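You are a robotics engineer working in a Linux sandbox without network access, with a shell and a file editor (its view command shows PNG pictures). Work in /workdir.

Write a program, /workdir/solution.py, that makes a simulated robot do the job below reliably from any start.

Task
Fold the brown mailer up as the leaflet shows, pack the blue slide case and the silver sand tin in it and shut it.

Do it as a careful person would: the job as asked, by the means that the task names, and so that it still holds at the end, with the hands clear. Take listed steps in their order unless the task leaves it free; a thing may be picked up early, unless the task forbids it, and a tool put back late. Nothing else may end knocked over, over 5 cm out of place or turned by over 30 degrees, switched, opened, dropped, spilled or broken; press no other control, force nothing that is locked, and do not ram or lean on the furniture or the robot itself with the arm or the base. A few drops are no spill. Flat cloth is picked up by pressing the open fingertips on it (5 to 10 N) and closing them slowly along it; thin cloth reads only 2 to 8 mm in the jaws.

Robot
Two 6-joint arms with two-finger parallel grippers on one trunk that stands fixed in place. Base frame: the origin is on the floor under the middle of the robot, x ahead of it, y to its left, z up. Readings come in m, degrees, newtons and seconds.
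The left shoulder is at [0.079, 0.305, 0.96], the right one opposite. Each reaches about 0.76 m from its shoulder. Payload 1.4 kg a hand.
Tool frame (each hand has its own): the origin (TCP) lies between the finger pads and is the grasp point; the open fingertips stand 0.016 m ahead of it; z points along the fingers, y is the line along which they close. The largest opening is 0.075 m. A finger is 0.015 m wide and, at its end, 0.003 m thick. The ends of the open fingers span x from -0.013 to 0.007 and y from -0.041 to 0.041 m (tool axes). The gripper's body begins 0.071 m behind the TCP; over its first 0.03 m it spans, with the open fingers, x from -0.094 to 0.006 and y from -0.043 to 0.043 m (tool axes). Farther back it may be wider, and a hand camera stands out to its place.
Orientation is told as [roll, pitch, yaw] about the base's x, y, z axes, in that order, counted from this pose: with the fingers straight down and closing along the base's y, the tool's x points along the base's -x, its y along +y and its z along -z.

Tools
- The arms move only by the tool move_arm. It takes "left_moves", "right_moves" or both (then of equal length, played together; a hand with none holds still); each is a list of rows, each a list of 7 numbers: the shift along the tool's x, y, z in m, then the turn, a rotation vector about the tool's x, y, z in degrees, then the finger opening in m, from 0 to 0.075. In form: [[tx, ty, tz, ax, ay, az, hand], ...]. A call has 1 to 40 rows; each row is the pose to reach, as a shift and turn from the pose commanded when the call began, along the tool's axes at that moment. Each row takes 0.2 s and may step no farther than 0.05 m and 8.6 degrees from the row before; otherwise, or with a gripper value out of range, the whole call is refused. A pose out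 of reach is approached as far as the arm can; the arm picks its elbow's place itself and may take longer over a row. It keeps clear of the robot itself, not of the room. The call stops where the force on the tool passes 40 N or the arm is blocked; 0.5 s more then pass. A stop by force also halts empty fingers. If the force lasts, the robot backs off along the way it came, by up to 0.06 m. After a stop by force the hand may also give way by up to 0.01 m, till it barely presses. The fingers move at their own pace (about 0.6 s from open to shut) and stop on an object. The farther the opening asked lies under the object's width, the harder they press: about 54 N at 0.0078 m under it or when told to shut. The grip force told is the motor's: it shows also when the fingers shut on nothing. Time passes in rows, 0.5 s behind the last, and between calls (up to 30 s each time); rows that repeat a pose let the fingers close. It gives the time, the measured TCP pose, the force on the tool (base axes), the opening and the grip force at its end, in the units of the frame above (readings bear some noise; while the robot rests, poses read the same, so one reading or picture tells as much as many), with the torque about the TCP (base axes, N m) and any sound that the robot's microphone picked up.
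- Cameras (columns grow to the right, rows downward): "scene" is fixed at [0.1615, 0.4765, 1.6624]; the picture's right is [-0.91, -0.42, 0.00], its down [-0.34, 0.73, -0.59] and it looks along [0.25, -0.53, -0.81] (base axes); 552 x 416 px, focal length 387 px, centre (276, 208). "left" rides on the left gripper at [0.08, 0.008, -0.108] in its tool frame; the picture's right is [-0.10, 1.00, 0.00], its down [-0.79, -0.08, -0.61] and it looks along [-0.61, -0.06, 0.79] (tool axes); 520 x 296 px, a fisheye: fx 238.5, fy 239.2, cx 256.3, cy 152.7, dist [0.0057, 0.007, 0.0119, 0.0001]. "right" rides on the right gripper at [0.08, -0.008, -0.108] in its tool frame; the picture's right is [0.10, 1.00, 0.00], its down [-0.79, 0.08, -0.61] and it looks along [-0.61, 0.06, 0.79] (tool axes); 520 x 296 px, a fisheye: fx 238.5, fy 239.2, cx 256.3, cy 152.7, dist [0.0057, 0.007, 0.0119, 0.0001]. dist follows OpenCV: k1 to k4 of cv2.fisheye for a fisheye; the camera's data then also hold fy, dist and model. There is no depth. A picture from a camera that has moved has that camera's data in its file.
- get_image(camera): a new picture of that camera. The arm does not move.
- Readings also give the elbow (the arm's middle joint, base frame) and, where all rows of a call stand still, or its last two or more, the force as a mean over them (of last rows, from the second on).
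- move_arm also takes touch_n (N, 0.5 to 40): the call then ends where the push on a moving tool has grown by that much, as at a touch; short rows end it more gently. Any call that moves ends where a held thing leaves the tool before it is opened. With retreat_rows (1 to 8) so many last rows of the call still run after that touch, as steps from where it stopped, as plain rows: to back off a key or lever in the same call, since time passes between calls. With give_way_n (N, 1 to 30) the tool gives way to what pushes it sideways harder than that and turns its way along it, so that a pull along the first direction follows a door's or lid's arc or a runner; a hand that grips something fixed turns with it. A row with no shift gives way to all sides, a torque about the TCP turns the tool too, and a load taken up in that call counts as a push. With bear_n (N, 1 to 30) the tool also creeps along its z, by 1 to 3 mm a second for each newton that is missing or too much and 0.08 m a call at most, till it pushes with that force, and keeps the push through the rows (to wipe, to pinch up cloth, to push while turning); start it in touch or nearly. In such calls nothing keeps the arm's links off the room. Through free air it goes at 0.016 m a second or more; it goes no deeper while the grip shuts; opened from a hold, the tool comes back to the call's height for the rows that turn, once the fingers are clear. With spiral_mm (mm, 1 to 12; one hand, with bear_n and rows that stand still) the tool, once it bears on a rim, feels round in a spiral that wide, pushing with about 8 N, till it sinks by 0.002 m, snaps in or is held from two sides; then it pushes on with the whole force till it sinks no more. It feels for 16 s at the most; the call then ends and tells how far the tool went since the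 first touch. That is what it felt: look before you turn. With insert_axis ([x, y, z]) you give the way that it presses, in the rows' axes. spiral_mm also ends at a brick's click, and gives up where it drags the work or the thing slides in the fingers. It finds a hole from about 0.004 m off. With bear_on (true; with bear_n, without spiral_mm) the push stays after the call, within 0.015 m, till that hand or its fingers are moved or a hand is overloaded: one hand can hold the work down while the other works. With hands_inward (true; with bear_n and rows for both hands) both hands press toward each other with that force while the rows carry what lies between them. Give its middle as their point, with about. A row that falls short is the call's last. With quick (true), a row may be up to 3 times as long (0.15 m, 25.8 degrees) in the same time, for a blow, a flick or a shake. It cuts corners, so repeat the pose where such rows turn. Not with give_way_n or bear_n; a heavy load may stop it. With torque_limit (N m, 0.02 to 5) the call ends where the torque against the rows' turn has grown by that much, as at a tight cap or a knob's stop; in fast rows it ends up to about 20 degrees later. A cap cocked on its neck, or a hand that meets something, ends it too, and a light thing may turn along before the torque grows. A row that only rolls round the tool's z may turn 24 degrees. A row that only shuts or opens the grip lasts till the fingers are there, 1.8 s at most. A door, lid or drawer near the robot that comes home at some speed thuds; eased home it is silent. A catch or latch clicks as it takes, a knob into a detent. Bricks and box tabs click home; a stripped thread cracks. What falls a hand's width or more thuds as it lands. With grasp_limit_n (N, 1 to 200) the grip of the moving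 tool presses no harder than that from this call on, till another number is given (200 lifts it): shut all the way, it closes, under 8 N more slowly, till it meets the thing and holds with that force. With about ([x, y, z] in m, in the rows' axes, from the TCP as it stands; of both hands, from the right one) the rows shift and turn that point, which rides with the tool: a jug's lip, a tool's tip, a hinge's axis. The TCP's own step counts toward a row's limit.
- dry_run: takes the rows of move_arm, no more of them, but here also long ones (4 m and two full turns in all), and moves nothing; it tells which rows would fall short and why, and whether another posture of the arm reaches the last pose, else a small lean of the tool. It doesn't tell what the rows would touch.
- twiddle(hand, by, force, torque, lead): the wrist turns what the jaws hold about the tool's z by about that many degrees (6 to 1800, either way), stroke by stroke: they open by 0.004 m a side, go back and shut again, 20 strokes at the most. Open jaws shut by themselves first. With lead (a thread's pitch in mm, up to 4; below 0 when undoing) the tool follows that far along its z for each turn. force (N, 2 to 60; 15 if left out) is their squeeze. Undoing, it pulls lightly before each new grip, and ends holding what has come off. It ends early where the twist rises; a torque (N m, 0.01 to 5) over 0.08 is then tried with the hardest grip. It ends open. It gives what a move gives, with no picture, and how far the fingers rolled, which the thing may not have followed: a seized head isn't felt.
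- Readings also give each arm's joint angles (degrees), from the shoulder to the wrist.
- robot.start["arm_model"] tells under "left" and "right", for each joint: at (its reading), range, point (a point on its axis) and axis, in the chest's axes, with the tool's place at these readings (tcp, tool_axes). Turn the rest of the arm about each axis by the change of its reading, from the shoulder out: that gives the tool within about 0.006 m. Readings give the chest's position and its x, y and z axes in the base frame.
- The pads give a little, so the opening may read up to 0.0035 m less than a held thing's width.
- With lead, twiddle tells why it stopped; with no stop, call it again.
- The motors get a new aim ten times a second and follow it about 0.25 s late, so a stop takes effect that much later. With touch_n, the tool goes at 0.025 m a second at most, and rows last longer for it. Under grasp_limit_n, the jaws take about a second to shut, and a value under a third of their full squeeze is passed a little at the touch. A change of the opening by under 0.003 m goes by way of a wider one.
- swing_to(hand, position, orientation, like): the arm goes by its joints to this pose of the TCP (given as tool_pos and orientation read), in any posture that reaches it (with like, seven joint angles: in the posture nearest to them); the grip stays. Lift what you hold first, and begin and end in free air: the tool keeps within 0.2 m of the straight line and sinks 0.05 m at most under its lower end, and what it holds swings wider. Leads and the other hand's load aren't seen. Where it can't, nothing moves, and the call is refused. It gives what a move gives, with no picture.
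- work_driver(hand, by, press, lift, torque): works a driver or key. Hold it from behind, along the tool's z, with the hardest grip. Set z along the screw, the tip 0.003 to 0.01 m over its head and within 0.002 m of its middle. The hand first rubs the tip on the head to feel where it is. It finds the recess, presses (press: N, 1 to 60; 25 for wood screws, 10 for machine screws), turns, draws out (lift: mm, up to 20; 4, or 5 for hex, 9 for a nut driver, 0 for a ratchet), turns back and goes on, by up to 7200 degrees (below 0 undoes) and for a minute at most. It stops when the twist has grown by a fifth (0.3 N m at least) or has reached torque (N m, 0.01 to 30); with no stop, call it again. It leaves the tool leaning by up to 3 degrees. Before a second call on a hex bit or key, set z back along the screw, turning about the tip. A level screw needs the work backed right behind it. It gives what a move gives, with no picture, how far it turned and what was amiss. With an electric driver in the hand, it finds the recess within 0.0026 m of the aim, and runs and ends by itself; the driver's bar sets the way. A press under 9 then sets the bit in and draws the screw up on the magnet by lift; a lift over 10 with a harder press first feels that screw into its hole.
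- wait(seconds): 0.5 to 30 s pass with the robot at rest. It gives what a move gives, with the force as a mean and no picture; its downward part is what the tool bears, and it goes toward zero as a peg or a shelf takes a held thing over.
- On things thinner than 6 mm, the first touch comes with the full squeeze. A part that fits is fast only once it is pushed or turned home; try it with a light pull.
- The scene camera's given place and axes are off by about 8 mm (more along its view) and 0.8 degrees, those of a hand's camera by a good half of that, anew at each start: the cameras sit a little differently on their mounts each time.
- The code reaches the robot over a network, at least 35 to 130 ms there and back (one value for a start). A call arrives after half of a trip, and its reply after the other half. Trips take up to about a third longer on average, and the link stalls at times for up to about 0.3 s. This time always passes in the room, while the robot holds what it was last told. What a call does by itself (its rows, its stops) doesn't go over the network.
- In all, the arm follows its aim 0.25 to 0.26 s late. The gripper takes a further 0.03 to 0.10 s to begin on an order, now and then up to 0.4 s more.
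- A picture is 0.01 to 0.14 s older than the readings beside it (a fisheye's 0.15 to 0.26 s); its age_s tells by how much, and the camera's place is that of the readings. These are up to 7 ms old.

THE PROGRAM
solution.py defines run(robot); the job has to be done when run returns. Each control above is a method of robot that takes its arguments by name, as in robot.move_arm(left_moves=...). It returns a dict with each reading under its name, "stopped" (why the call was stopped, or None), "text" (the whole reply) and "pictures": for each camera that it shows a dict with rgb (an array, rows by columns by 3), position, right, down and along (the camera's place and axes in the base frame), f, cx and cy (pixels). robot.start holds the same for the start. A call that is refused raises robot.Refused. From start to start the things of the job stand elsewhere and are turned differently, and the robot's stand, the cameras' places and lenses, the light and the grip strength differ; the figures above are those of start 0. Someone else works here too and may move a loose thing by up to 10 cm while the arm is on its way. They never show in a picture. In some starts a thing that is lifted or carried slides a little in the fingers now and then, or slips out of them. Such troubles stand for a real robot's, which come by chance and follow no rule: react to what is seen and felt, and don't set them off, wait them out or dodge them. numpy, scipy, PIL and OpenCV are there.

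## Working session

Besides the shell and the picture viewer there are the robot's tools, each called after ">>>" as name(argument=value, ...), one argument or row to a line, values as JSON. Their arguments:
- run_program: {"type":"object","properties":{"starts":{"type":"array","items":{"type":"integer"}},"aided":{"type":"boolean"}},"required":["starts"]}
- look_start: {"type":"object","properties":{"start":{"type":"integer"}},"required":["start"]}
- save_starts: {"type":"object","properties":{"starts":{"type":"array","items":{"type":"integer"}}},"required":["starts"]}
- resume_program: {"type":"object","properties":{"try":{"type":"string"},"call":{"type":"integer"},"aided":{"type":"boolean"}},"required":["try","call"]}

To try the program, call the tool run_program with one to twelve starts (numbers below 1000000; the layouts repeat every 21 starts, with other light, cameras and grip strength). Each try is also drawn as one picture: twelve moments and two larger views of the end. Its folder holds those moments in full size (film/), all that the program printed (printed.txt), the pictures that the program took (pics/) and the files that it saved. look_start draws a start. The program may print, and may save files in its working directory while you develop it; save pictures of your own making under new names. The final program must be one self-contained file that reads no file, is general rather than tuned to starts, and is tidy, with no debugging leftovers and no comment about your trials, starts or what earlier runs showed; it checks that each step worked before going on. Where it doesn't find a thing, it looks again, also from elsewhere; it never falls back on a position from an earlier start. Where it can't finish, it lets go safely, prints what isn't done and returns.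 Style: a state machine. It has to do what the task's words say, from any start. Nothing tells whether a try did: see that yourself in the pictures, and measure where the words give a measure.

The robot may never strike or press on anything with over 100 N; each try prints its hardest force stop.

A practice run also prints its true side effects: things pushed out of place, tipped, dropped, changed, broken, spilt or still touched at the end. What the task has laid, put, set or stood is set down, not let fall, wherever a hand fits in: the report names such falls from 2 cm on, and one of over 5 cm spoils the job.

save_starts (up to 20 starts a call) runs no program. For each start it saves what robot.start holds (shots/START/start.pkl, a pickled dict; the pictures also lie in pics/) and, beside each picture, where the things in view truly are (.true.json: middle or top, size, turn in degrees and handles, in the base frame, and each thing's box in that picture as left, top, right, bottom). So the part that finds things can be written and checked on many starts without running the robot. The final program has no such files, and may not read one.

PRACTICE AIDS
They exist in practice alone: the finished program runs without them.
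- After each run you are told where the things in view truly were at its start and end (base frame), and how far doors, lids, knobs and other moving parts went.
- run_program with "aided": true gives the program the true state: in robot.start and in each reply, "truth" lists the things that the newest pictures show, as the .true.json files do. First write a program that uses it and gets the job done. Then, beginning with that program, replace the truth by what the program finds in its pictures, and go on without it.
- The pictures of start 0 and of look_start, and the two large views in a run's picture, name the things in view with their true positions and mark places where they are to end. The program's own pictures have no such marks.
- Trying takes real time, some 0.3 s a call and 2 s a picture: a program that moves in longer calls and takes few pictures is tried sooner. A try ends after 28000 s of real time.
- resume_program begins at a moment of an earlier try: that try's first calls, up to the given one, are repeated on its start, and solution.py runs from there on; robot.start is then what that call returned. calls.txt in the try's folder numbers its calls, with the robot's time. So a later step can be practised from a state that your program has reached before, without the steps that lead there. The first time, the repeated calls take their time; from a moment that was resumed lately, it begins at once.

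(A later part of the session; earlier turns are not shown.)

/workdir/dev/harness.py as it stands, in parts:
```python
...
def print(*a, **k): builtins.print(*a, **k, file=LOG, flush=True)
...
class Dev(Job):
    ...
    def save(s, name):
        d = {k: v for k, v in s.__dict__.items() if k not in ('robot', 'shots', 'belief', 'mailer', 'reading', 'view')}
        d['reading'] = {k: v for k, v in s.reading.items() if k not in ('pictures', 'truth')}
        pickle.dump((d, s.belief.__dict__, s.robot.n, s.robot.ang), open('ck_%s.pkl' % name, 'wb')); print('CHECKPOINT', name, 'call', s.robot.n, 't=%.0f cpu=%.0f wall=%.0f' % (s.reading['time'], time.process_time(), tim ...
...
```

View /workdir/runs/066_start99/film.png

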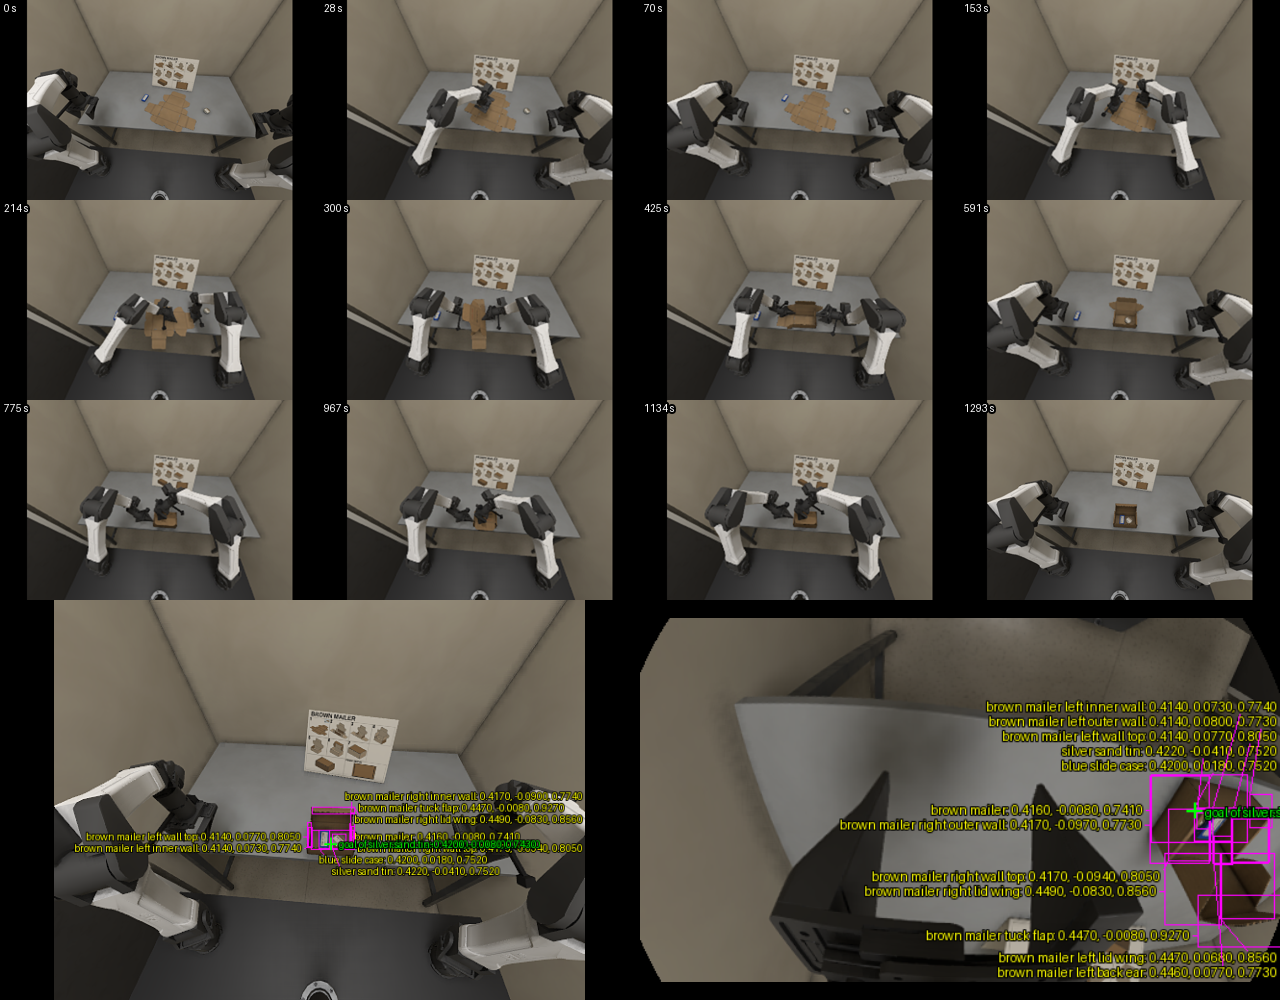

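```bash
cd /workdir; ls runs/066_start99/pics | tail -40; cat runs/066_start99/printed.txt | tail; cat src/i_lid.py
```

```text
454_right.json
454_right.png
461_left.json
461_left.png
466_right.json
466_right.png
485_left.json
485_left.png
489_right.json
489_right.png
494_left.json
494_left.png
498_right.json
498_right.png
508_left.json
508_left.png
513_right.json
513_right.png
517_left.json
517_left.png
522_right.json
522_right.png
541_left.json
541_left.png
545_right.json
545_right.png
549_left.json
549_left.png
554_right.json
554_right.png
565_left.json
565_left.png
569_right.json
569_right.png
573_left.json
573_left.png
579_right.json
579_right.png
586_right.json
586_right.png
Not done: the lid is not shut.
    # ------------------------------------------------------------ lid
    def lean(self):
        return self.mailer.angles['back'] + self.mailer.angles['lid'] - 90

    def leaning(self, lean):
        """The angle of the lid's crease with which it leans so far from upright."""
        return lean + 90 - self.mailer.angles['back']

    def lid_guesses(self):
        return [{'lid': self.leaning(lean), 'tuck': tuck} for lean, tuck in LID_STATES]

    def fold_wing(self, side):
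        """One hand pinches the lid while the other sweeps a wing nearly flat onto it, so that it springs back to square."""
        holder, hand, name = HANDS[side < 0], HANDS[side > 0], 'wing' + '-+'[side > 0]
        upto, self.guesses = 158 + 4 * self.tries['fold_wing', side], [{name: angle} for angle in (0, 30, 60, 90)]

        def grasp():
            return self.spot('lid', -48 * side, 200)[0], rotv([1, 0, 0], self.lean()) @ aim(90 - 90 * side, 45, 180)

        def axes(angle):
            return aim(90 + side * np.interp(angle, [0, 160], [78, 35]), 55, 180)

        def at(angle):
            point, normal = self.spot(name, 121 * side, 178, 0, **{name: angle})
            force = normal * np.clip(28 + 0.5 * angle, 0, max(1.7 * angle, 0)) / 44
            return self.bear(hand, point, normal, axes(angle), force), self.way(holder, held, R, -force - UP)

        def sweep(angles, **options):
            ways = [at(angle) for angle in angles]
            self.move({hand: [way[0] for way in ways], holder: [way[1] for way in ways]}, step=15, **options)

        held, R = grasp()
        self.fly(holder, self.way(holder, held + [-85 * side, 3, 32], R, grip=OPEN))
        self.see(holder)
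        self.fly(hand, self.way(hand, self.spot(name, 140 * side, 182, -28)[0], axes(0), grip=0))
        self.see(hand)
        held, R = grasp()
        self.go(holder, self.way(holder, held + [-22 * side, 3, 28], R), self.way(holder, held, R), step=20)
        self.go(holder, *[self.way(holder, held, R, grip=w) for w in (45, 25, 12, 0)], hold=3, loose=True)
        self.say('pinched', holder)
        self.go(hand, self.way(hand, self.spot(name, 121 * side, 178, -16)[0], axes(0)), step=15)
        for part in (range(0, 61, 10), range(70, 121, 10), range(130, upto, 8)):
            sweep(part)
            self.say('sweep', hand, holder)
        sweep([upto], hold=8)
        self.say('swept', hand, holder)
        sweep([145, 130, 115, 100, 85])
        self.go(hand, self.way(hand, self.spot(name, 130 * side, 178, -30, **{name: 85})[0], axes(85)), hold=1)
        self.let_go(holder, (-22 * side, 3, 28), 50)
        self.go(holder, self.way(holder, held + [-85 * side, 3, 32], R))
        self.unsure(3, 2, lid=(0, 3), tuck=(12, 5), **{name: (95, 8)})
        self.see(hand, [{name: 95}, {name: 0}])
        self.see(holder)
        self.guesses = []

    def hold_wall(self, side, force=13.0):
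        """Press a side wall down, ahead of where the lid's wing passes; returns what makes the command that also withstands a push."""
        hand, place, at = HANDS[side > 0], np.array([87 * side, -43, 66]), np.array([-4.0, 0, 16])
        R = max((aim(90 + 90 * side + turn, 42, 0) for turn in (0, -10, 10, -20, 20)), key=lambda R: min(self.posture(hand, place, R)[1], 12))
        self.fly(hand, self.way(hand, place + [25 * side, 0, 29], R, grip=0, at=at))
        self.see(hand)
        self.settle(hand, place + 5 * UP, R, at=at, step=15)
        self.go(hand, self.way(hand, place, R, at=at), self.way(hand, place, R, -force * UP, at=at), step=5)
        self.say('holding', hand, at=at)
        return lambda push: self.way(hand, place, R, -force * UP - push * [0.6, 0.6, 0], at=at)

    def bend_tuck(self, side=1):
        hand, self.guesses = HANDS[side > 0], [{'tuck': 15}, {'tuck': 45}]

        def at(tuck, lid=0.0, back=0.0, grip=None):
            lid += self.mailer.angles['lid']
            R = rotv([1, 0, 0], self.mailer.angles['back'] - 90 + lid + tuck) @ aim(90 + 90 * side, 45, 180)
            push = np.clip(2.6 * (tuck - 15), 0, 43 + 0.78 * tuck) / 105
            return self.way(hand, self.spot('tuck', 42 * side, 246, tuck=tuck, lid=lid)[0] - back * R[:, 2], R, (0, push, 0), grip)

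        self.hold_wall(-side)
        self.fly(hand, at(self.mailer.angles['tuck'], back=70, grip=OPEN))
        self.see(hand)
        start = self.mailer.angles['tuck']
        self.go(hand, at(start), step=20)
        self.go(hand, *[at(start, grip=w) for w in (45, 25, 12, 0)], hold=3, loose=True)
        self.say('pinched', hand)
        self.go(hand, *[at(a, -a / 9) for a in range(25, 91, 8)], turn=5, hold=5)
        self.say('bent', hand)
        self.go(hand, *[at(a, -a / 18) for a in range(80, 44, -9)], turn=5)
        R = self.pose(hand)[1]
        self.let_go(hand, -65 * R[:, 2], 20)
        self.unsure(1.5, 1, lid=(0, 3), tuck=(45, 8))
        self.see(hand, self.guesses)
        self.lift(OTHER[hand], 25)
        for hand in HANDS:
            self.rest(hand)

    def reopen(self, side=1):
        """Swing a half-shut lid back by its tuck's edge, so far that it comes to stand about upright."""
        hand, hinge, self.guesses = HANDS[side > 0], self.spot('lid', 20 * side, 117)[0], self.lid_guesses()

        def edge():
            _, y, z = self.spot('tuck', 0, 279.5)[0] - hinge
            return np.degrees(np.arctan2(-y, z)), np.hypot(y, z)

        def at(angle, radius, push=0.0):
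            turn = rotv([1, 0, 0], angle)
            return self.way(hand, hinge + radius * turn[:, 2], aim(90 + 45 * side, np.clip(angle + 10, 25, 58), -90 * side), push * turn[:, 1], 0)

        self.hold_wall(-side)
        self.fly(hand, at(min(edge()[0] + 16, 80), 175))
        self.see(hand)
        angle, radius = edge()
        first, last, radius = min(angle + 16, 80), angle - self.lean() - 16, min(radius - 24, 125)
        self.go(hand, at(first, 175), at(first, radius), step=15)
        self.go(hand, *[at(a, radius, 1.0 * (a < angle - 10)) for a in np.linspace(first, last, 14)], step=15, hold=10)
        self.say('reopened', hand)
        self.go(hand, *[at(a, radius) for a in np.linspace(last, 50, 9)], at(50, 175), step=15)
        self.lift(OTHER[hand], 25)
        self.inspect()

    def close(self, side=1):
        """The open fingers straddle the crease between lid and tuck, bend the tuck in behind the front wall and bring the lid down."""
        hand, holder, rest = HANDS[side > 0], HANDS[side < 0], dict(self.mailer.angles)
        x, corner, shift = -40 * side, np.array([7.0, 0, 16]), np.zeros(3)
        self.guesses = self.lid_guesses()
        brace = self.hold_wall(-side, 17)

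        def axes(roll):
            return rotv([1, 0, 0], roll) @ aim(90 + 90 * side, 40, 180)

        def straddle(lean, tuck, gap=0.0):
            """Place, axes, force and opening with one fingertip on the tuck and the other on the lid, or behind it."""
            lid = self.leaning(lean)
            (on_lid, inward), (on_tuck, normal) = (self.spot(name, x, y, -gap, lid=lid, tuck=tuck) for name, y in (('lid', 190), ('tuck', 254)))
            for roll in max(lean + tuck / 2 - 90, np.interp(lean, [5, 32], [5, -25])) + np.arange(0, 26, 5):
                back = rotv([1, 0, 0], roll) @ [0, 1, 0]
                opening = np.clip((on_lid - on_tuck) @ inward / min(back @ inward, -0.05), 25, OPEN)
                if self.posture(hand, on_tuck + back * opening / 2, axes(roll), corner)[1] > 4:
                    break
            moments = [np.clip(2.6 * (angle - rest[name]), 0, 44 + 0.8 * angle) for name, angle in (('lid', lid), ('tuck', tuck))]
            push = moments[1] / 32
            force = push * normal + inward * (moments[0] - push * (32 + 104.7 * np.cos(np.radians(tuck)))) / 95
            return on_tuck + back * opening / 2, axes(roll), 0.5 * force * (gap == 0), opening

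        def on_lid(lean, roll, opening, force):
            point, inward = self.spot('lid', x, 188, 0, lid=self.leaning(lean))
            return point - rotv([1, 0, 0], roll) @ [0, opening / 2, 0], axes(roll), force * inward, opening

        def play(steps, **options):
            self.move({hand: [self.way(hand, place + shift, *step, at=corner) for place, *step in steps],
                       holder: [brace(step[2]) for step in steps]}, loose=True, **options)

        self.fly(hand, self.way(hand, *straddle(self.lean(), rest['tuck'], 28), at=corner))
        self.see(hand)
        start, rest = np.array([self.lean(), self.mailer.angles['tuck']]), dict(self.mailer.angles)
        self.go(hand, self.way(hand, *straddle(*start, 5), at=corner), step=10)
        stops = np.maximum(start, [start, (28, 78), (36, 92), (42, 104), (47, 112), (54, 114), (61, 114), (68, 112)])
        for a, b in zip(stops, stops[1:]):
            play([straddle(*stop) for stop in np.linspace(a, b, int(np.abs(b - a).max() / 3.5) + 2)[1:]], hold=1)
            shift = np.clip(shift + 0.7 * (straddle(*b)[0] - self.pose(hand, corner)[0]), [0, -10, -10], [0, 6, 10])
            self.say('close %s miss %s shift %s' % (b, self.pose(hand, corner)[0] - straddle(*b)[0], shift), hand, at=corner)
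        play([on_lid(*stop) for stop in ((74, 20, 38, 1.5), (80, 6, 42, 2), (86, -6, 50, 2), (90, -12, 56, 2.5))], step=5, turn=4, hold=8)
        self.wait(8)
        self.say('pressed', hand, holder, at=corner)
        self.lift(hand, 70)
        self.lift(holder, 70)
        self.check_lid()

    def press_lid(self):
        """Push a lid home whose tuck is in, and hold it there while its crease takes a set."""
        hand, R, level = 'right', aim(180, 20, 180), self.leaning(90)
        self.fly(hand, self.way(hand, self.spot('lid', 0, 195, -30)[0], R, grip=0))
        self.go(hand, *[self.way(hand, self.spot('lid', 0, 195, 0, lid=lid)[0], R, -force * UP)
                        for lid, force in ((self.mailer.angles['lid'], 0), (level, 2), (level, 5))], step=5)
        self.wait(25)
        self.lift(hand, 70)
        self.check_lid()

    def check_lid(self):
        """Look at the lid from both sides, from where its edge stands against the table."""
        self.guesses, views = self.lid_guesses(), []
        self.unsure(1.5, 1, back=(88, 2), lid=(92, 6), tuck=(88, 4))
        for hand in HANDS:
            self.rest(hand)
        for hand in HANDS:
            side = -SIDE[hand]
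            self.fly(hand, self.way(hand, (145 * side, -15, 80), aim(90 + 90 * side, 35, 180), grip=OPEN))
            views.append(self.picture(hand))
            self.rest(hand)
        if self.recognise(views, self.guesses) < 0.5:
            raise Trouble('the lid is not in sight')
        self.shut = self.lean() > 87 - 1.5 * self.tries['press_lid', ] and self.mailer.angles['tuck'] > 75
        self.say('end lean %.0f %s' % (self.lean(), {k: (round(self.mailer.angles[k]), self.robot.ang.get(k)) for k in ('back', 'lid', 'tuck')}))
```

```bash
cd /workdir; cat src/j_plan.py; sed -n 330,560p runs/066_start99/calls.txt | cut -c1-200 | head -5
```

```text
    # ------------------------------------------------------------ the state machine
    def next_state(self):
        """The first step that is not done, by what has been seen and heard."""
        angles = self.mailer.angles
        if len(self.items) < len(SIZE):
            return 'survey',
        if not self.locked and (angles['front'] < 70 or angles['back'] < 62):
            if angles['front'] < 25 and not (self.laid_out() and all(map(self.at_hand, SIZE))):
                return 'lay_out',
            return ('scoop_tuck',) if angles['tuck'] < 7 else ('raise_walls',)
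        if abs(wrap(self.mailer.yaw + 90)) > 30:
            return 'turn_box',
        for side in (1, -1):
            if side not in self.locked:
                return 'build_side', side
        for name in (TIN, CASE):
            if name not in self.packed:
                return 'pack', name
        if self.shut:
            return 'done',
        if self.lean() > 22:
            return ('press_lid',) if self.lean() > 66 and angles['tuck'] > 75 else ('reopen',)
        for side in (1, -1):
            if angles['wing' + '-+'[side > 0]] < 87 and not self.tries['close', ]:
                return 'fold_wing', side
        return ('bend_tuck',) if angles['tuck'] < 32 else ('close',)

    def withdraw(self):
        """Let go of whatever is held and take both hands away."""
        hands = sorted(HANDS, key=lambda hand: self.reading[hand + '_grasp_force'] > 3 and self.opening(hand) > 1)
        for action, hand in itertools.product((self.back_off, self.rest), hands):
            with contextlib.suppress(Trouble, self.robot.Refused):
                action(hand)

    def back_off(self, hand):
        """Take the fingers off the card: steep ones straight up, slanting ones back along their length."""
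        p, R = self.read_pose(hand)
        opening = min(self.opening(hand) + 14, OPEN) if self.opening(hand) > 1 else 0
        if self.clearance(hand, self.joints(hand), opening, self.obstacles(hand)) > 30:
            return
        self.go(hand, (p, R, opening), hold=3, loose=True, grasp_limit_n=200)
        for away in (UP, 0.15 * UP - R[:, 2])[::1 if R[2, 2] < -0.74 else -1]:
            with contextlib.suppress(Trouble):
                return self.go(hand, (p + 10 * away, R, None), (p + 70 * away, R, None), step=15, loose=True)

    def inspect(self):
        """Find the mailer afresh with both hands' cameras, and tell which of the guesses at its creases holds."""
        views = []
        for hand in HANDS:
            self.rest(hand)
        for hand in HANDS:
            with contextlib.suppress(Trouble):
                self.fly(hand, (*forward(hand, self.viewpoints(hand, 1)[0])[:2], OPEN))
            views.append(self.picture(hand))
            self.rest(hand)
        if self.recognise(views, self.guesses or [{}]) < 0.5:
            found, _ = search_mailer(self.belief.corrected(views[0])[0], self.mailer, np.arange(-60, 61, 4))
            self.belief.assume(PLACE, [found.x, found.y, found.yaw], [8, 8, 4])
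            if self.recognise(views, self.guesses or [{}]) < 0.5:
                raise Trouble('the mailer is not in sight')
        self.guesses = []

    def recover(self):
        self.withdraw()
        if self.table is not None:
            self.unsure(8, 4)
            self.inspect()

    def work(self):
        state = self.next_state()
        while state != ('done',) and self.tries[state] < TRIES.get(state[0], 3):
            self.tries[state] += 1
            try:
                getattr(self, state[0])(*state[1:])
                state = self.next_state()
                self.save('%d' % self.robot.n + '_'.join(map(str, state)).replace(' ', ''))
            except (Trouble, self.robot.Refused) as trouble:
                self.say('TROUBLE %s' % trouble)
                print(f'{state[0]}: {trouble}')
                state = 'recover',
        self.withdraw()
        print('The mailer is folded up, packed and shut.' if self.shut else f'Not done: {", ".join(self.undone())}.')

    def undone(self):
        folding = [] if len(self.locked) == 2 else ['the mailer is not folded up']
        return folding + [f'the {name} is not packed' for name in SIZE if name not in self.packed] + ['the lid is not shut']
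330 713.4 s move_arm
331 714.8 s move_arm
332 714.9 s get_image
333 716.8 s move_arm
334 722.5 s move_arm
```

```bash
cd /workdir; ls runs/066_start99/pics | grep png | tr '\n' ' '; python3 -c "
from PIL import Image
import glob
d='runs/066_start99/pics/'
names=['332','337','358','362','383','389','408','412','485','489','541','545']
fs=[]
for n in names:
    g=glob.glob(d+n+'_*.png')
    if g: fs.append(g[0])
print(fs)
W=Image.new('RGB',(520*3,296*4))
for i,f in enumerate(fs):
    W.paste(Image.open(f).convert('RGB'),((i%3)*520,(i//3)*296))
W.save('pics/a.png')
"; sed -n 280,420p runs/066_start99/calls.txt | awk '{printf "%s:%s:%s ", $1,$2,substr($4,1,4)}'
```

```text
000_left.png 000_right.png 000_scene.png 001_scene.png 009_scene.png 012_left.png 014_left.png 017_left.png 020_left.png 022_left.png 026_left.png 029_right.png 031_right.png 034_right.png 037_right.png 040_right.png 044_right.png 045_scene.png 046_left.png 047_right.png 051_left.png 055_right.png 059_left.png 062_left.png 064_left.png 079_left.png 082_right.png 092_left.png 093_right.png 096_left.png 098_right.png 108_left.png 109_right.png 117_left.png 121_right.png 130_right.png 135_right.png 139_left.png 149_left.png 156_right.png 158_right.png 175_left.png 176_right.png 181_left.png 187_left.png 192_left.png 199_right.png 202_right.png 204_right.png 208_right.png 212_left.png 218_right.png 223_right.png 234_right.png 243_right.png 250_left.png 253_left.png 255_left.png 259_left.png 261_left.png 266_left.png 277_left.png 286_right.png 288_right.png 300_right.png 305_left.png 307_left.png 320_left.png 325_left.png 327_right.png 340_right.png 341_left.png 344_right.png 346_left.png 359_left.png 360_right.png 362_left.png 369_right.png 376_right.png 383_left.png 389_right.png 408_left.png 412_right.png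 417_left.png 422_right.png 433_left.png 437_right.png 441_left.png 446_right.png 454_right.png 461_left.png 466_right.png 485_left.png 489_right.png 494_left.png 498_right.png 508_left.png 513_right.png 517_left.png 522_right.png 541_left.png 545_right.png 549_left.png 554_right.png 565_left.png 569_right.png 573_left.png 579_right.png 586_right.png ['runs/066_start99/pics/362_left.png', 'runs/066_start99/pics/383_left.png', 'runs/066_start99/pics/389_right.png', 'runs/066_start99/pics/408_left.png', 'runs/066_start99/pics/412_right.png', 'runs/066_start99/pics/485_left.png', 'runs/066_start99/pics/489_right.png', 'runs/066_start99/pics/541_left.png', 'runs/066_start99/pics/545_right.png']
280:625.2:move 281:626.0:swin 282:631.3:move 283:631.4:get_ 284:635.9:move 285:636.0:get_ 286:637.9:move 287:640.5:move 288:641.6:move 289:643.6:move 290:645.4:move 291:646.9:move 292:649.3:move 293:651.0:move 294:652.2:move 295:654.0:move 296:655.0:move 297:656.0:move 298:656.2:get_ 299:657.2:get_ 300:661.9:move 301:662.0:get_ 302:666.1:move 303:666.3:get_ 304:668.2:move 305:670.6:move 306:671.7:move 307:673.7:move 308:675.5:move 309:677.0:move 310:679.4:move 311:681.2:move 312:682.2:move 313:684.0:move 314:685.0:move 315:686.0:move 316:686.2:get_ 317:687.1:get_ 318:693.0:move 319:693.1:get_ 320:694.5:move 321:695.3:move 322:696.1:move 323:698.9:move 324:700.2:move 325:700.3:get_ 326:701.8:move 327:704.2:move 328:709.6:move 329:711.7:move 330:713.4:move 331:714.8:move 332:714.9:get_ 333:716.8:move 334:722.5:move 335:723.3:swin 336:729.3:move 337:730.2:swin 338:735.6:move 339:735.8:get_ 340:737.0:move 341:737.9:move 342:741.1:move 343:744.7:move 344:744.9:get_ 345:746.1:move 346:749.3:move 347:751.1:move 348:753.2:move 349:755.2:move 350:756.6:move 351:758.0:move 352:759.5:move 353:764.5:move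 354:773.1:wait 355:775.0:move 356:777.0:move 357:782.7:move 358:783.5:swin 359:787.1:move 360:787.9:swin 361:792.8:move 362:792.9:get_ 363:797.7:move 364:798.6:swin 365:803.4:move 366:803.5:get_ 367:808.4:move 368:809.2:swin 369:819.5:move 370:819.6:get_ 371:820.9:move 372:821.7:move 373:824.4:move 374:831.5:move 375:831.6:get_ 376:833.2:move 377:839.5:move 378:843.7:move 379:845.4:move 380:851.0:move 381:851.8:swin 382:859.5:move 383:860.3:swin 384:865.8:move 385:865.9:get_ 386:871.2:move 387:872.0:swin 388:877.9:move 389:878.0:get_ 390:883.7:move 391:884.5:swin 392:895.0:move 393:895.1:get_ 394:896.5:move 395:897.3:move 396:899.9:move 397:904.3:move 398:904.4:get_ 399:906.0:move 400:908.9:move 401:914.2:move 402:916.2:move 403:918.0:move 404:919.4:move 405:919.5:get_ 406:921.7:move 407:927.3:move 408:928.1:swin 409:932.4:move 410:933.2:swin 411:938.7:move 412:938.8:get_ 413:940.0:move 414:940.9:move 415:943.9:move 416:948.1:move 417:948.3:get_ 418:949.5:move 419:952.4:move 420:954.3:move 
```

View /workdir/pics/a.png

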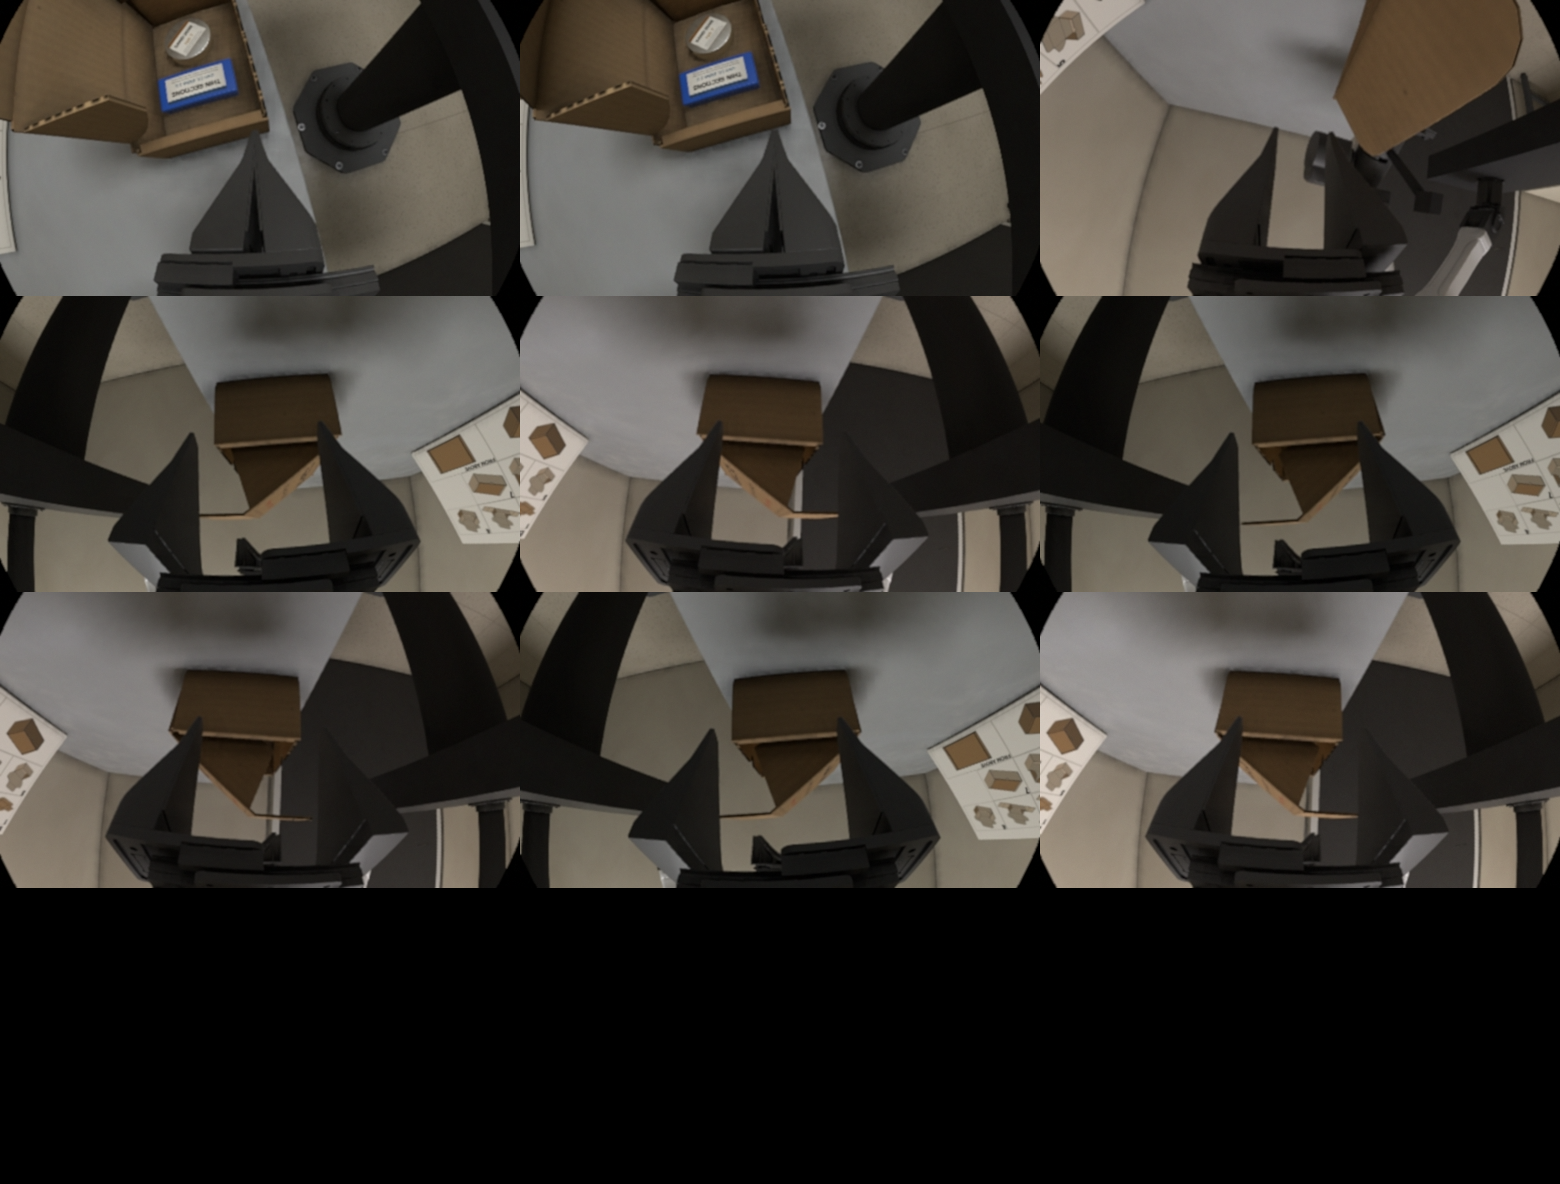

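```bash
cd /workdir; ls runs/066_start99/film; python3 -c "
from PIL import Image
import glob
fs=sorted(glob.glob('runs/066_start99/film/*.png'))
print([(f,Image.open(f).size) for f in fs[7:11]])
W=Image.new('RGB',(1600,1200))
for i,f in enumerate(fs[7:11]):
    W.paste(Image.open(f).convert('RGB').resize((800,600)),((i%2)*800,(i//2)*600))
W.save('pics/a.png')
"; cat mk; grep -n "close \|pressed" runs/063_start15/log.txt | cut -c1-220 | head -20;  grep -n "close \|pressed" runs/065_start57/log.txt | cut -c1-220 | head
```

```text
00_0s.png
01_28s.png
02_70s.png
03_153s.png
04_214s.png
05_300s.png
06_425s.png
07_591s.png
08_775s.png
09_967s.png
10_1134s.png
11_1293s.png
[('runs/066_start99/film/07_591s.png', (640, 400)), ('runs/066_start99/film/08_775s.png', (640, 400)), ('runs/066_start99/film/09_967s.png', (640, 400)), ('runs/066_start99/film/10_1134s.png', (640, 400))]
#!/usr/bin/env python3
"""mk 'step step ...' [checkpoint-file] [extra.py]"""
import sys, glob, base64, zlib, pickle
src = ''.join(open(f).read() for f in sorted(glob.glob('/workdir/src/[a-y]_*.py')))
src += open('/workdir/dev/harness.py').read()
ck = ''
for a in sys.argv[2:]:
    if a.endswith('.py'): src += open(a).read()
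    else:
        run, name = a.split('/'); f = glob.glob('/workdir/runs/%s*/ck_%s.pkl' % (run, name))[0]
        ck = base64.b64encode(zlib.compress(open(f, 'rb').read())).decode(); print(f, 'call', pickle.load(open(f, 'rb'))[2])
steps = ', '.join(s[1:] if s[0] == '@' else repr(s) for s in sys.argv[1].split())
open('/workdir/solution.py', 'w').write(src + '\nCHECKPOINT = %r\ndef run(robot):\n    dev_run(robot, [%s])\n' % (ck, steps))
compile(open('/workdir/solution.py').read(), 's', 'exec')
21:53 pressed L[-111.9  -81.9    2.2] F[-0.2 -0.2 -8.4] w0.0 R[118.4  73.7   2.4] F[-0.4  0.4 -9. ] w0.1 | box err 2 7 -1.0 
34:67 pressed L[-111.4  -84.     1.1] F[ 0.1  0.2 -7.4] w0.0 R[ 52.3 241.7   0.7] F[ -1.7   0.9 -10.9] w0.1 | box err -4 7 -1.0 
47:81 pressed L[-34.  -88.9   2.3] F[ 0.2 -0.1 -8.6] w0.0 R[-34.6 249.9   2. ] F[-0.  -0.  -8.2] w0.1 | box err -8 3 -0.7 
183:CHECKPOINT 337close call 337 t=684 cpu=34 wall=1205
187:346 close [28. 78.] miss [-2.3 -0.7  3.5] shift [ 0.   0.5 -2.5] R[-42.3   3.6 143.8] F[ 0.   0.8 -2.6] w50.0 | box err 4 6 -1.1 back=90 lid=26 tuck=78
189:348 close [36. 92.] miss [-4.9  5.1 -1.4] shift [ 0.  -3.1 -1.5] R[-44.9   2.2 125.3] F[ 1.8  1.  -0.3] w47.5 | box err 6 2 1.9 lid=34 tuck=100 top-=95 i-=86
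190:349 close [ 42. 104.] miss [-4.1  2.6 -1.2] shift [ 0.  -4.9 -0.7] R[-44.1  -4.  116. ] F[2.7 0.5 1.6] w41.8 | box err 6 2 1.9 lid=41 tuck=108
191:350 close [ 47. 112.] miss [-3.7  6.1  2.2] shift [ 0.  -9.2 -2.2] R[-43.7  -2.9 112.3] F[ 3.1 -1.2  2.8] w38.8 | box err 6 2 1.9 tuck=119
192:351 close [ 54. 114.] miss [-5.4 10.2  6.9] shift [  0. -10.  -7.] R[-45.4  -3.4 107.9] F[ 5.6 -5.5  6.3] w38.2 | box err 6 2 1.9 tuck=126
193:352 close [ 61. 114.] miss [-6.4 15.2 11.5] shift [  0. -10. -10.] R[-46.4  -2.3 103. ] F[ 6.7 -9.1  6.5] w38.4 | box err 6 2 1.9 tuck=132
194:353 close [ 68. 112.] miss [-7.5 20.4 17.9] shift [  0. -10. -10.] R[-47.5  -0.4  99.5] F[  9.  -14.3   8. ] w38.6 | box err 6 2 1.9 tuck=137
195:355 pressed R[-55.1   8.4  76.6] F[ 0.9 -7.7 -3.7] w56.0 L[-80.2 -29.3  67.7] F[ -2.4   0.3 -14.2] w0.0 | box err 7 2 1.9 lid=44 w-=97
199:CHECKPOINT 373close call 373 t=777 cpu=42 wall=1357
203:382 close [28. 78.] miss [ 0.6  2.1 -0.3] shift [ 0.  -1.5  0.2] R[-39.4   6.3 139.9] F[ 0.1 -0.3 -1.3] w49.4 | box err 3 4 0.7 lid=26 tuck=88
204:383 close [36. 92.] miss [ 0.1  0.5 -1.1] shift [ 0.  -1.8  1. ] R[-39.9  -2.5 125.6] F[ 0.3  0.8 -0. ] w47.0 | box err 3 4 0.7 lid=34 tuck=102
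205:384 close [ 42. 104.] miss [0.4 1.7 1.6] shift [ 0.  -3.  -0.1] R[-39.6  -4.9 118.9] F[ 0.   0.8 -1.2] w41.9 | box err 3 4 0.7 lid=37 tuck=112
206:385 close [ 47. 112.] miss [-0.1  1.6  2.2] shift [ 0.  -4.2 -1.7] R[-40.1  -7.4 112.3] F[-0.3  1.  -1.7] w38.1 | box err 3 4 0.7 lid=42 tuck=119
207:386 close [ 54. 114.] miss [-0.3  1.1  1.2] shift [ 0.  -4.9 -2.5] R[-40.3 -12.5 102.1] F[ 0.5  0.4 -0.7] w37.8 | box err 3 4 0.7 lid=50
208:387 close [ 61. 114.] miss [-1.1  1.5  3.7] shift [ 0.  -6.  -5.1] R[-41.1 -16.   95.2] F[-0.9  1.6 -2.8] w37.8 | box err 3 4 0.7 lid=54 tuck=121
209:388 close [ 68. 112.] miss [-1.4  1.8  3.4] shift [ 0.  -7.3 -7.5] R[-41.4 -19.1  85.1] F[-1.1  2.1 -3.3] w38.2 | box err 3 4 0.7 lid=62
21:54 pressed L[-112.9  -79.7    1.8] F[ 0.1 -0.2 -7.9] w0.1 R[118.6  72.9   2.4] F[-0.9  1.2 -8.3] w0.0 | box err -1 6 -0.7 
34:68 pressed L[-111.9  -83.6    1.5] F[ 0.2 -0.  -7.7] w0.1 R[ 35.9 247.9   1.1] F[-0.1  0.1 -8.2] w0.0 | box err -4 5 -0.1 
173:CHECKPOINT 324close call 324 t=697 cpu=40 wall=1807
177:335 close [28. 78.] miss [-1.5 -1.8  3.1] shift [ 0.   1.2 -2.2] R[-41.5   2.  143.4] F[ 0.2  0.3 -2.9] w49.5 | box err 2 6 -1.2 back=91 lid=30 tuck=71
178:336 close [36. 92.] miss [-0.2 -8.3 -1.5] shift [ 0.   6.  -1.1] R[-40.2 -11.7 125.2] F[ 0.3  2.9 -2.1] w47.2 | box err 2 6 -1.2 lid=40 tuck=87
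179:337 close [ 42. 104.] miss [-0.2 -2.9 -2.1] shift [0.  6.  0.4] R[-40.2 -10.  115.2] F[ 0.3  3.  -2.2] w42.1 | box err 2 6 -1.2 lid=44 tuck=111
180:338 close [ 47. 112.] miss [-0.8  1.8  0.4] shift [0.  4.8 0.1] R[-40.8  -7.8 110.5] F[-0.1  2.7 -2.4] w38.4 | box err 2 6 -1.2 lid=42 tuck=123
181:339 close [ 54. 114.] miss [-1.5  8.   4.4] shift [ 0.  -0.8 -3. ] R[-41.5  -6.1 105.4] F[-0.5  2.1 -3.3] w38.0 | box err 2 6 -1.2 tuck=130
182:340 close [ 61. 114.] miss [-1.9  6.2  4.1] shift [ 0.  -5.1 -5.9] R[-41.9 -11.9  95.7] F[-0.3  1.6 -2.9] w38.3 | box err 2 6 -1.2 lid=50
183:341 close [ 68. 112.] miss [-3.1  4.8  6.3] shift [  0.   -8.5 -10. ] R[-43.1 -16.6  88. ] F[-2.2  3.3 -5.4] w38.3 | box err 2 6 -1.2 lid=56
```

View /workdir/pics/a.png

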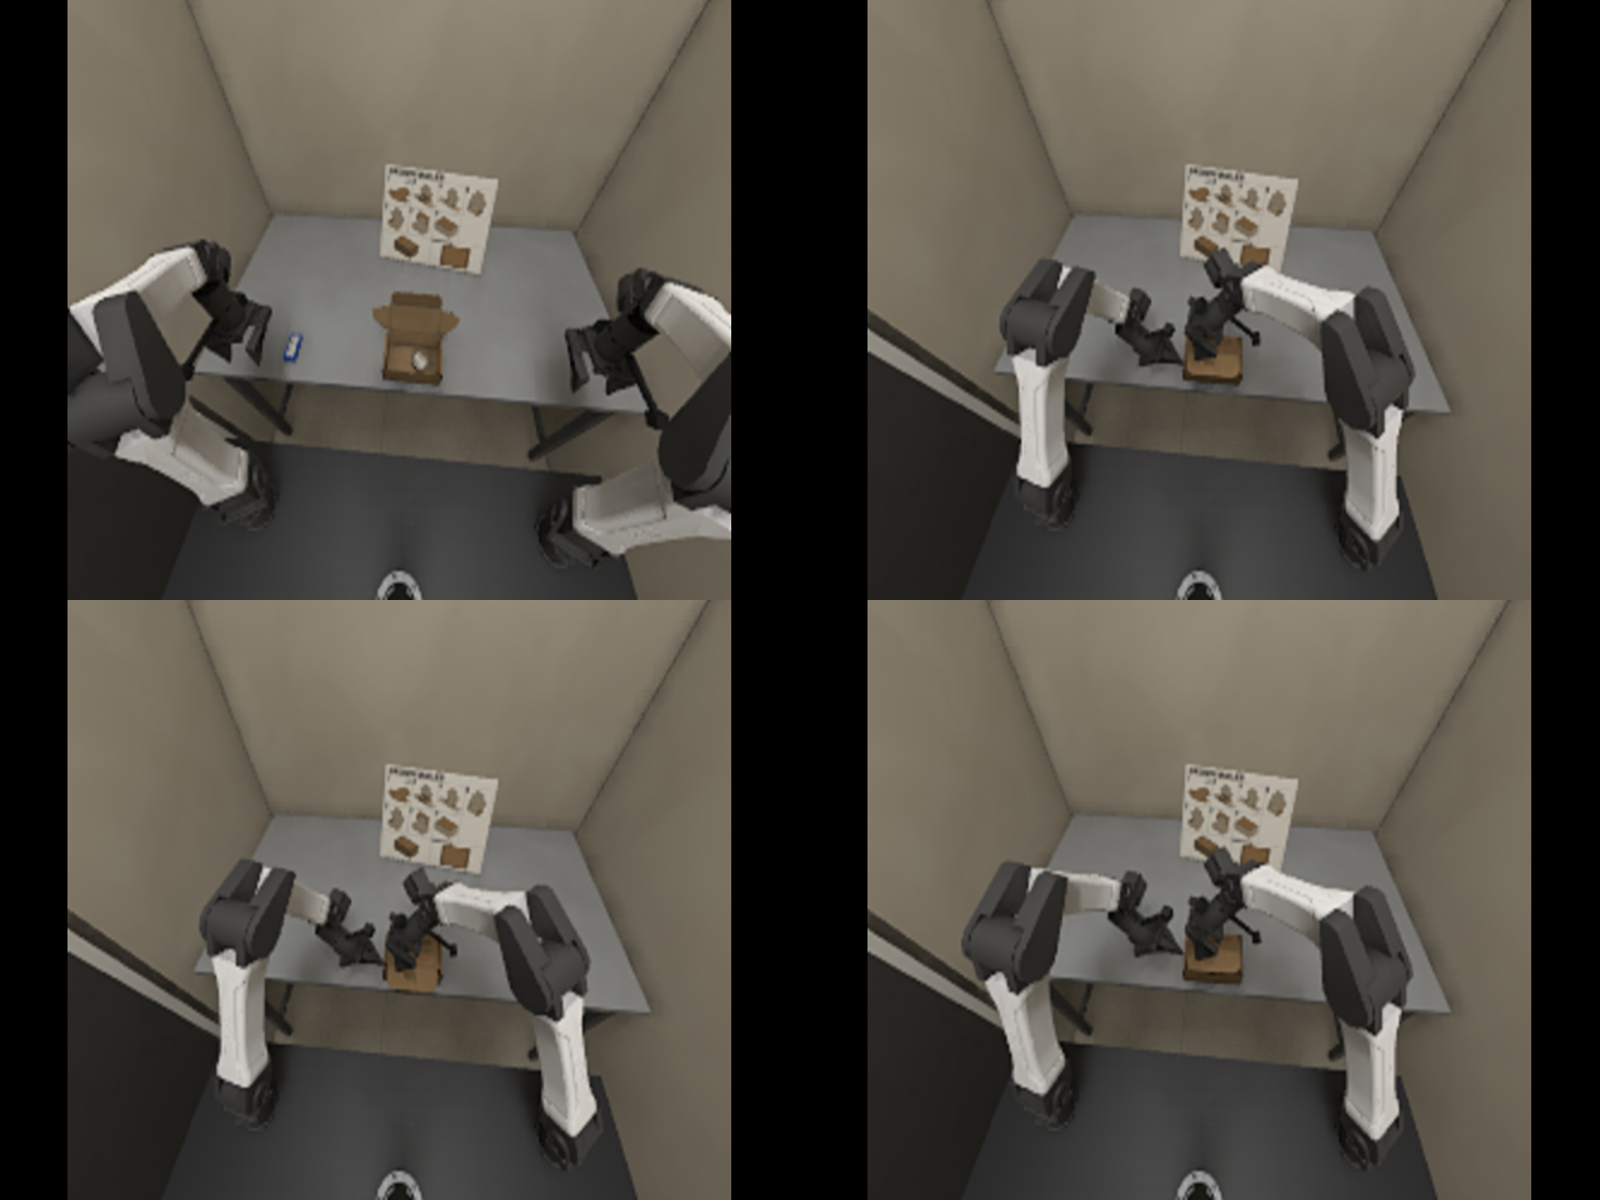

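```bash
cd /workdir; cp solution.py /tmp/final_now.py; cmp solution.py dev/final_066.py; ./mk work
```

```text
(no output)
```

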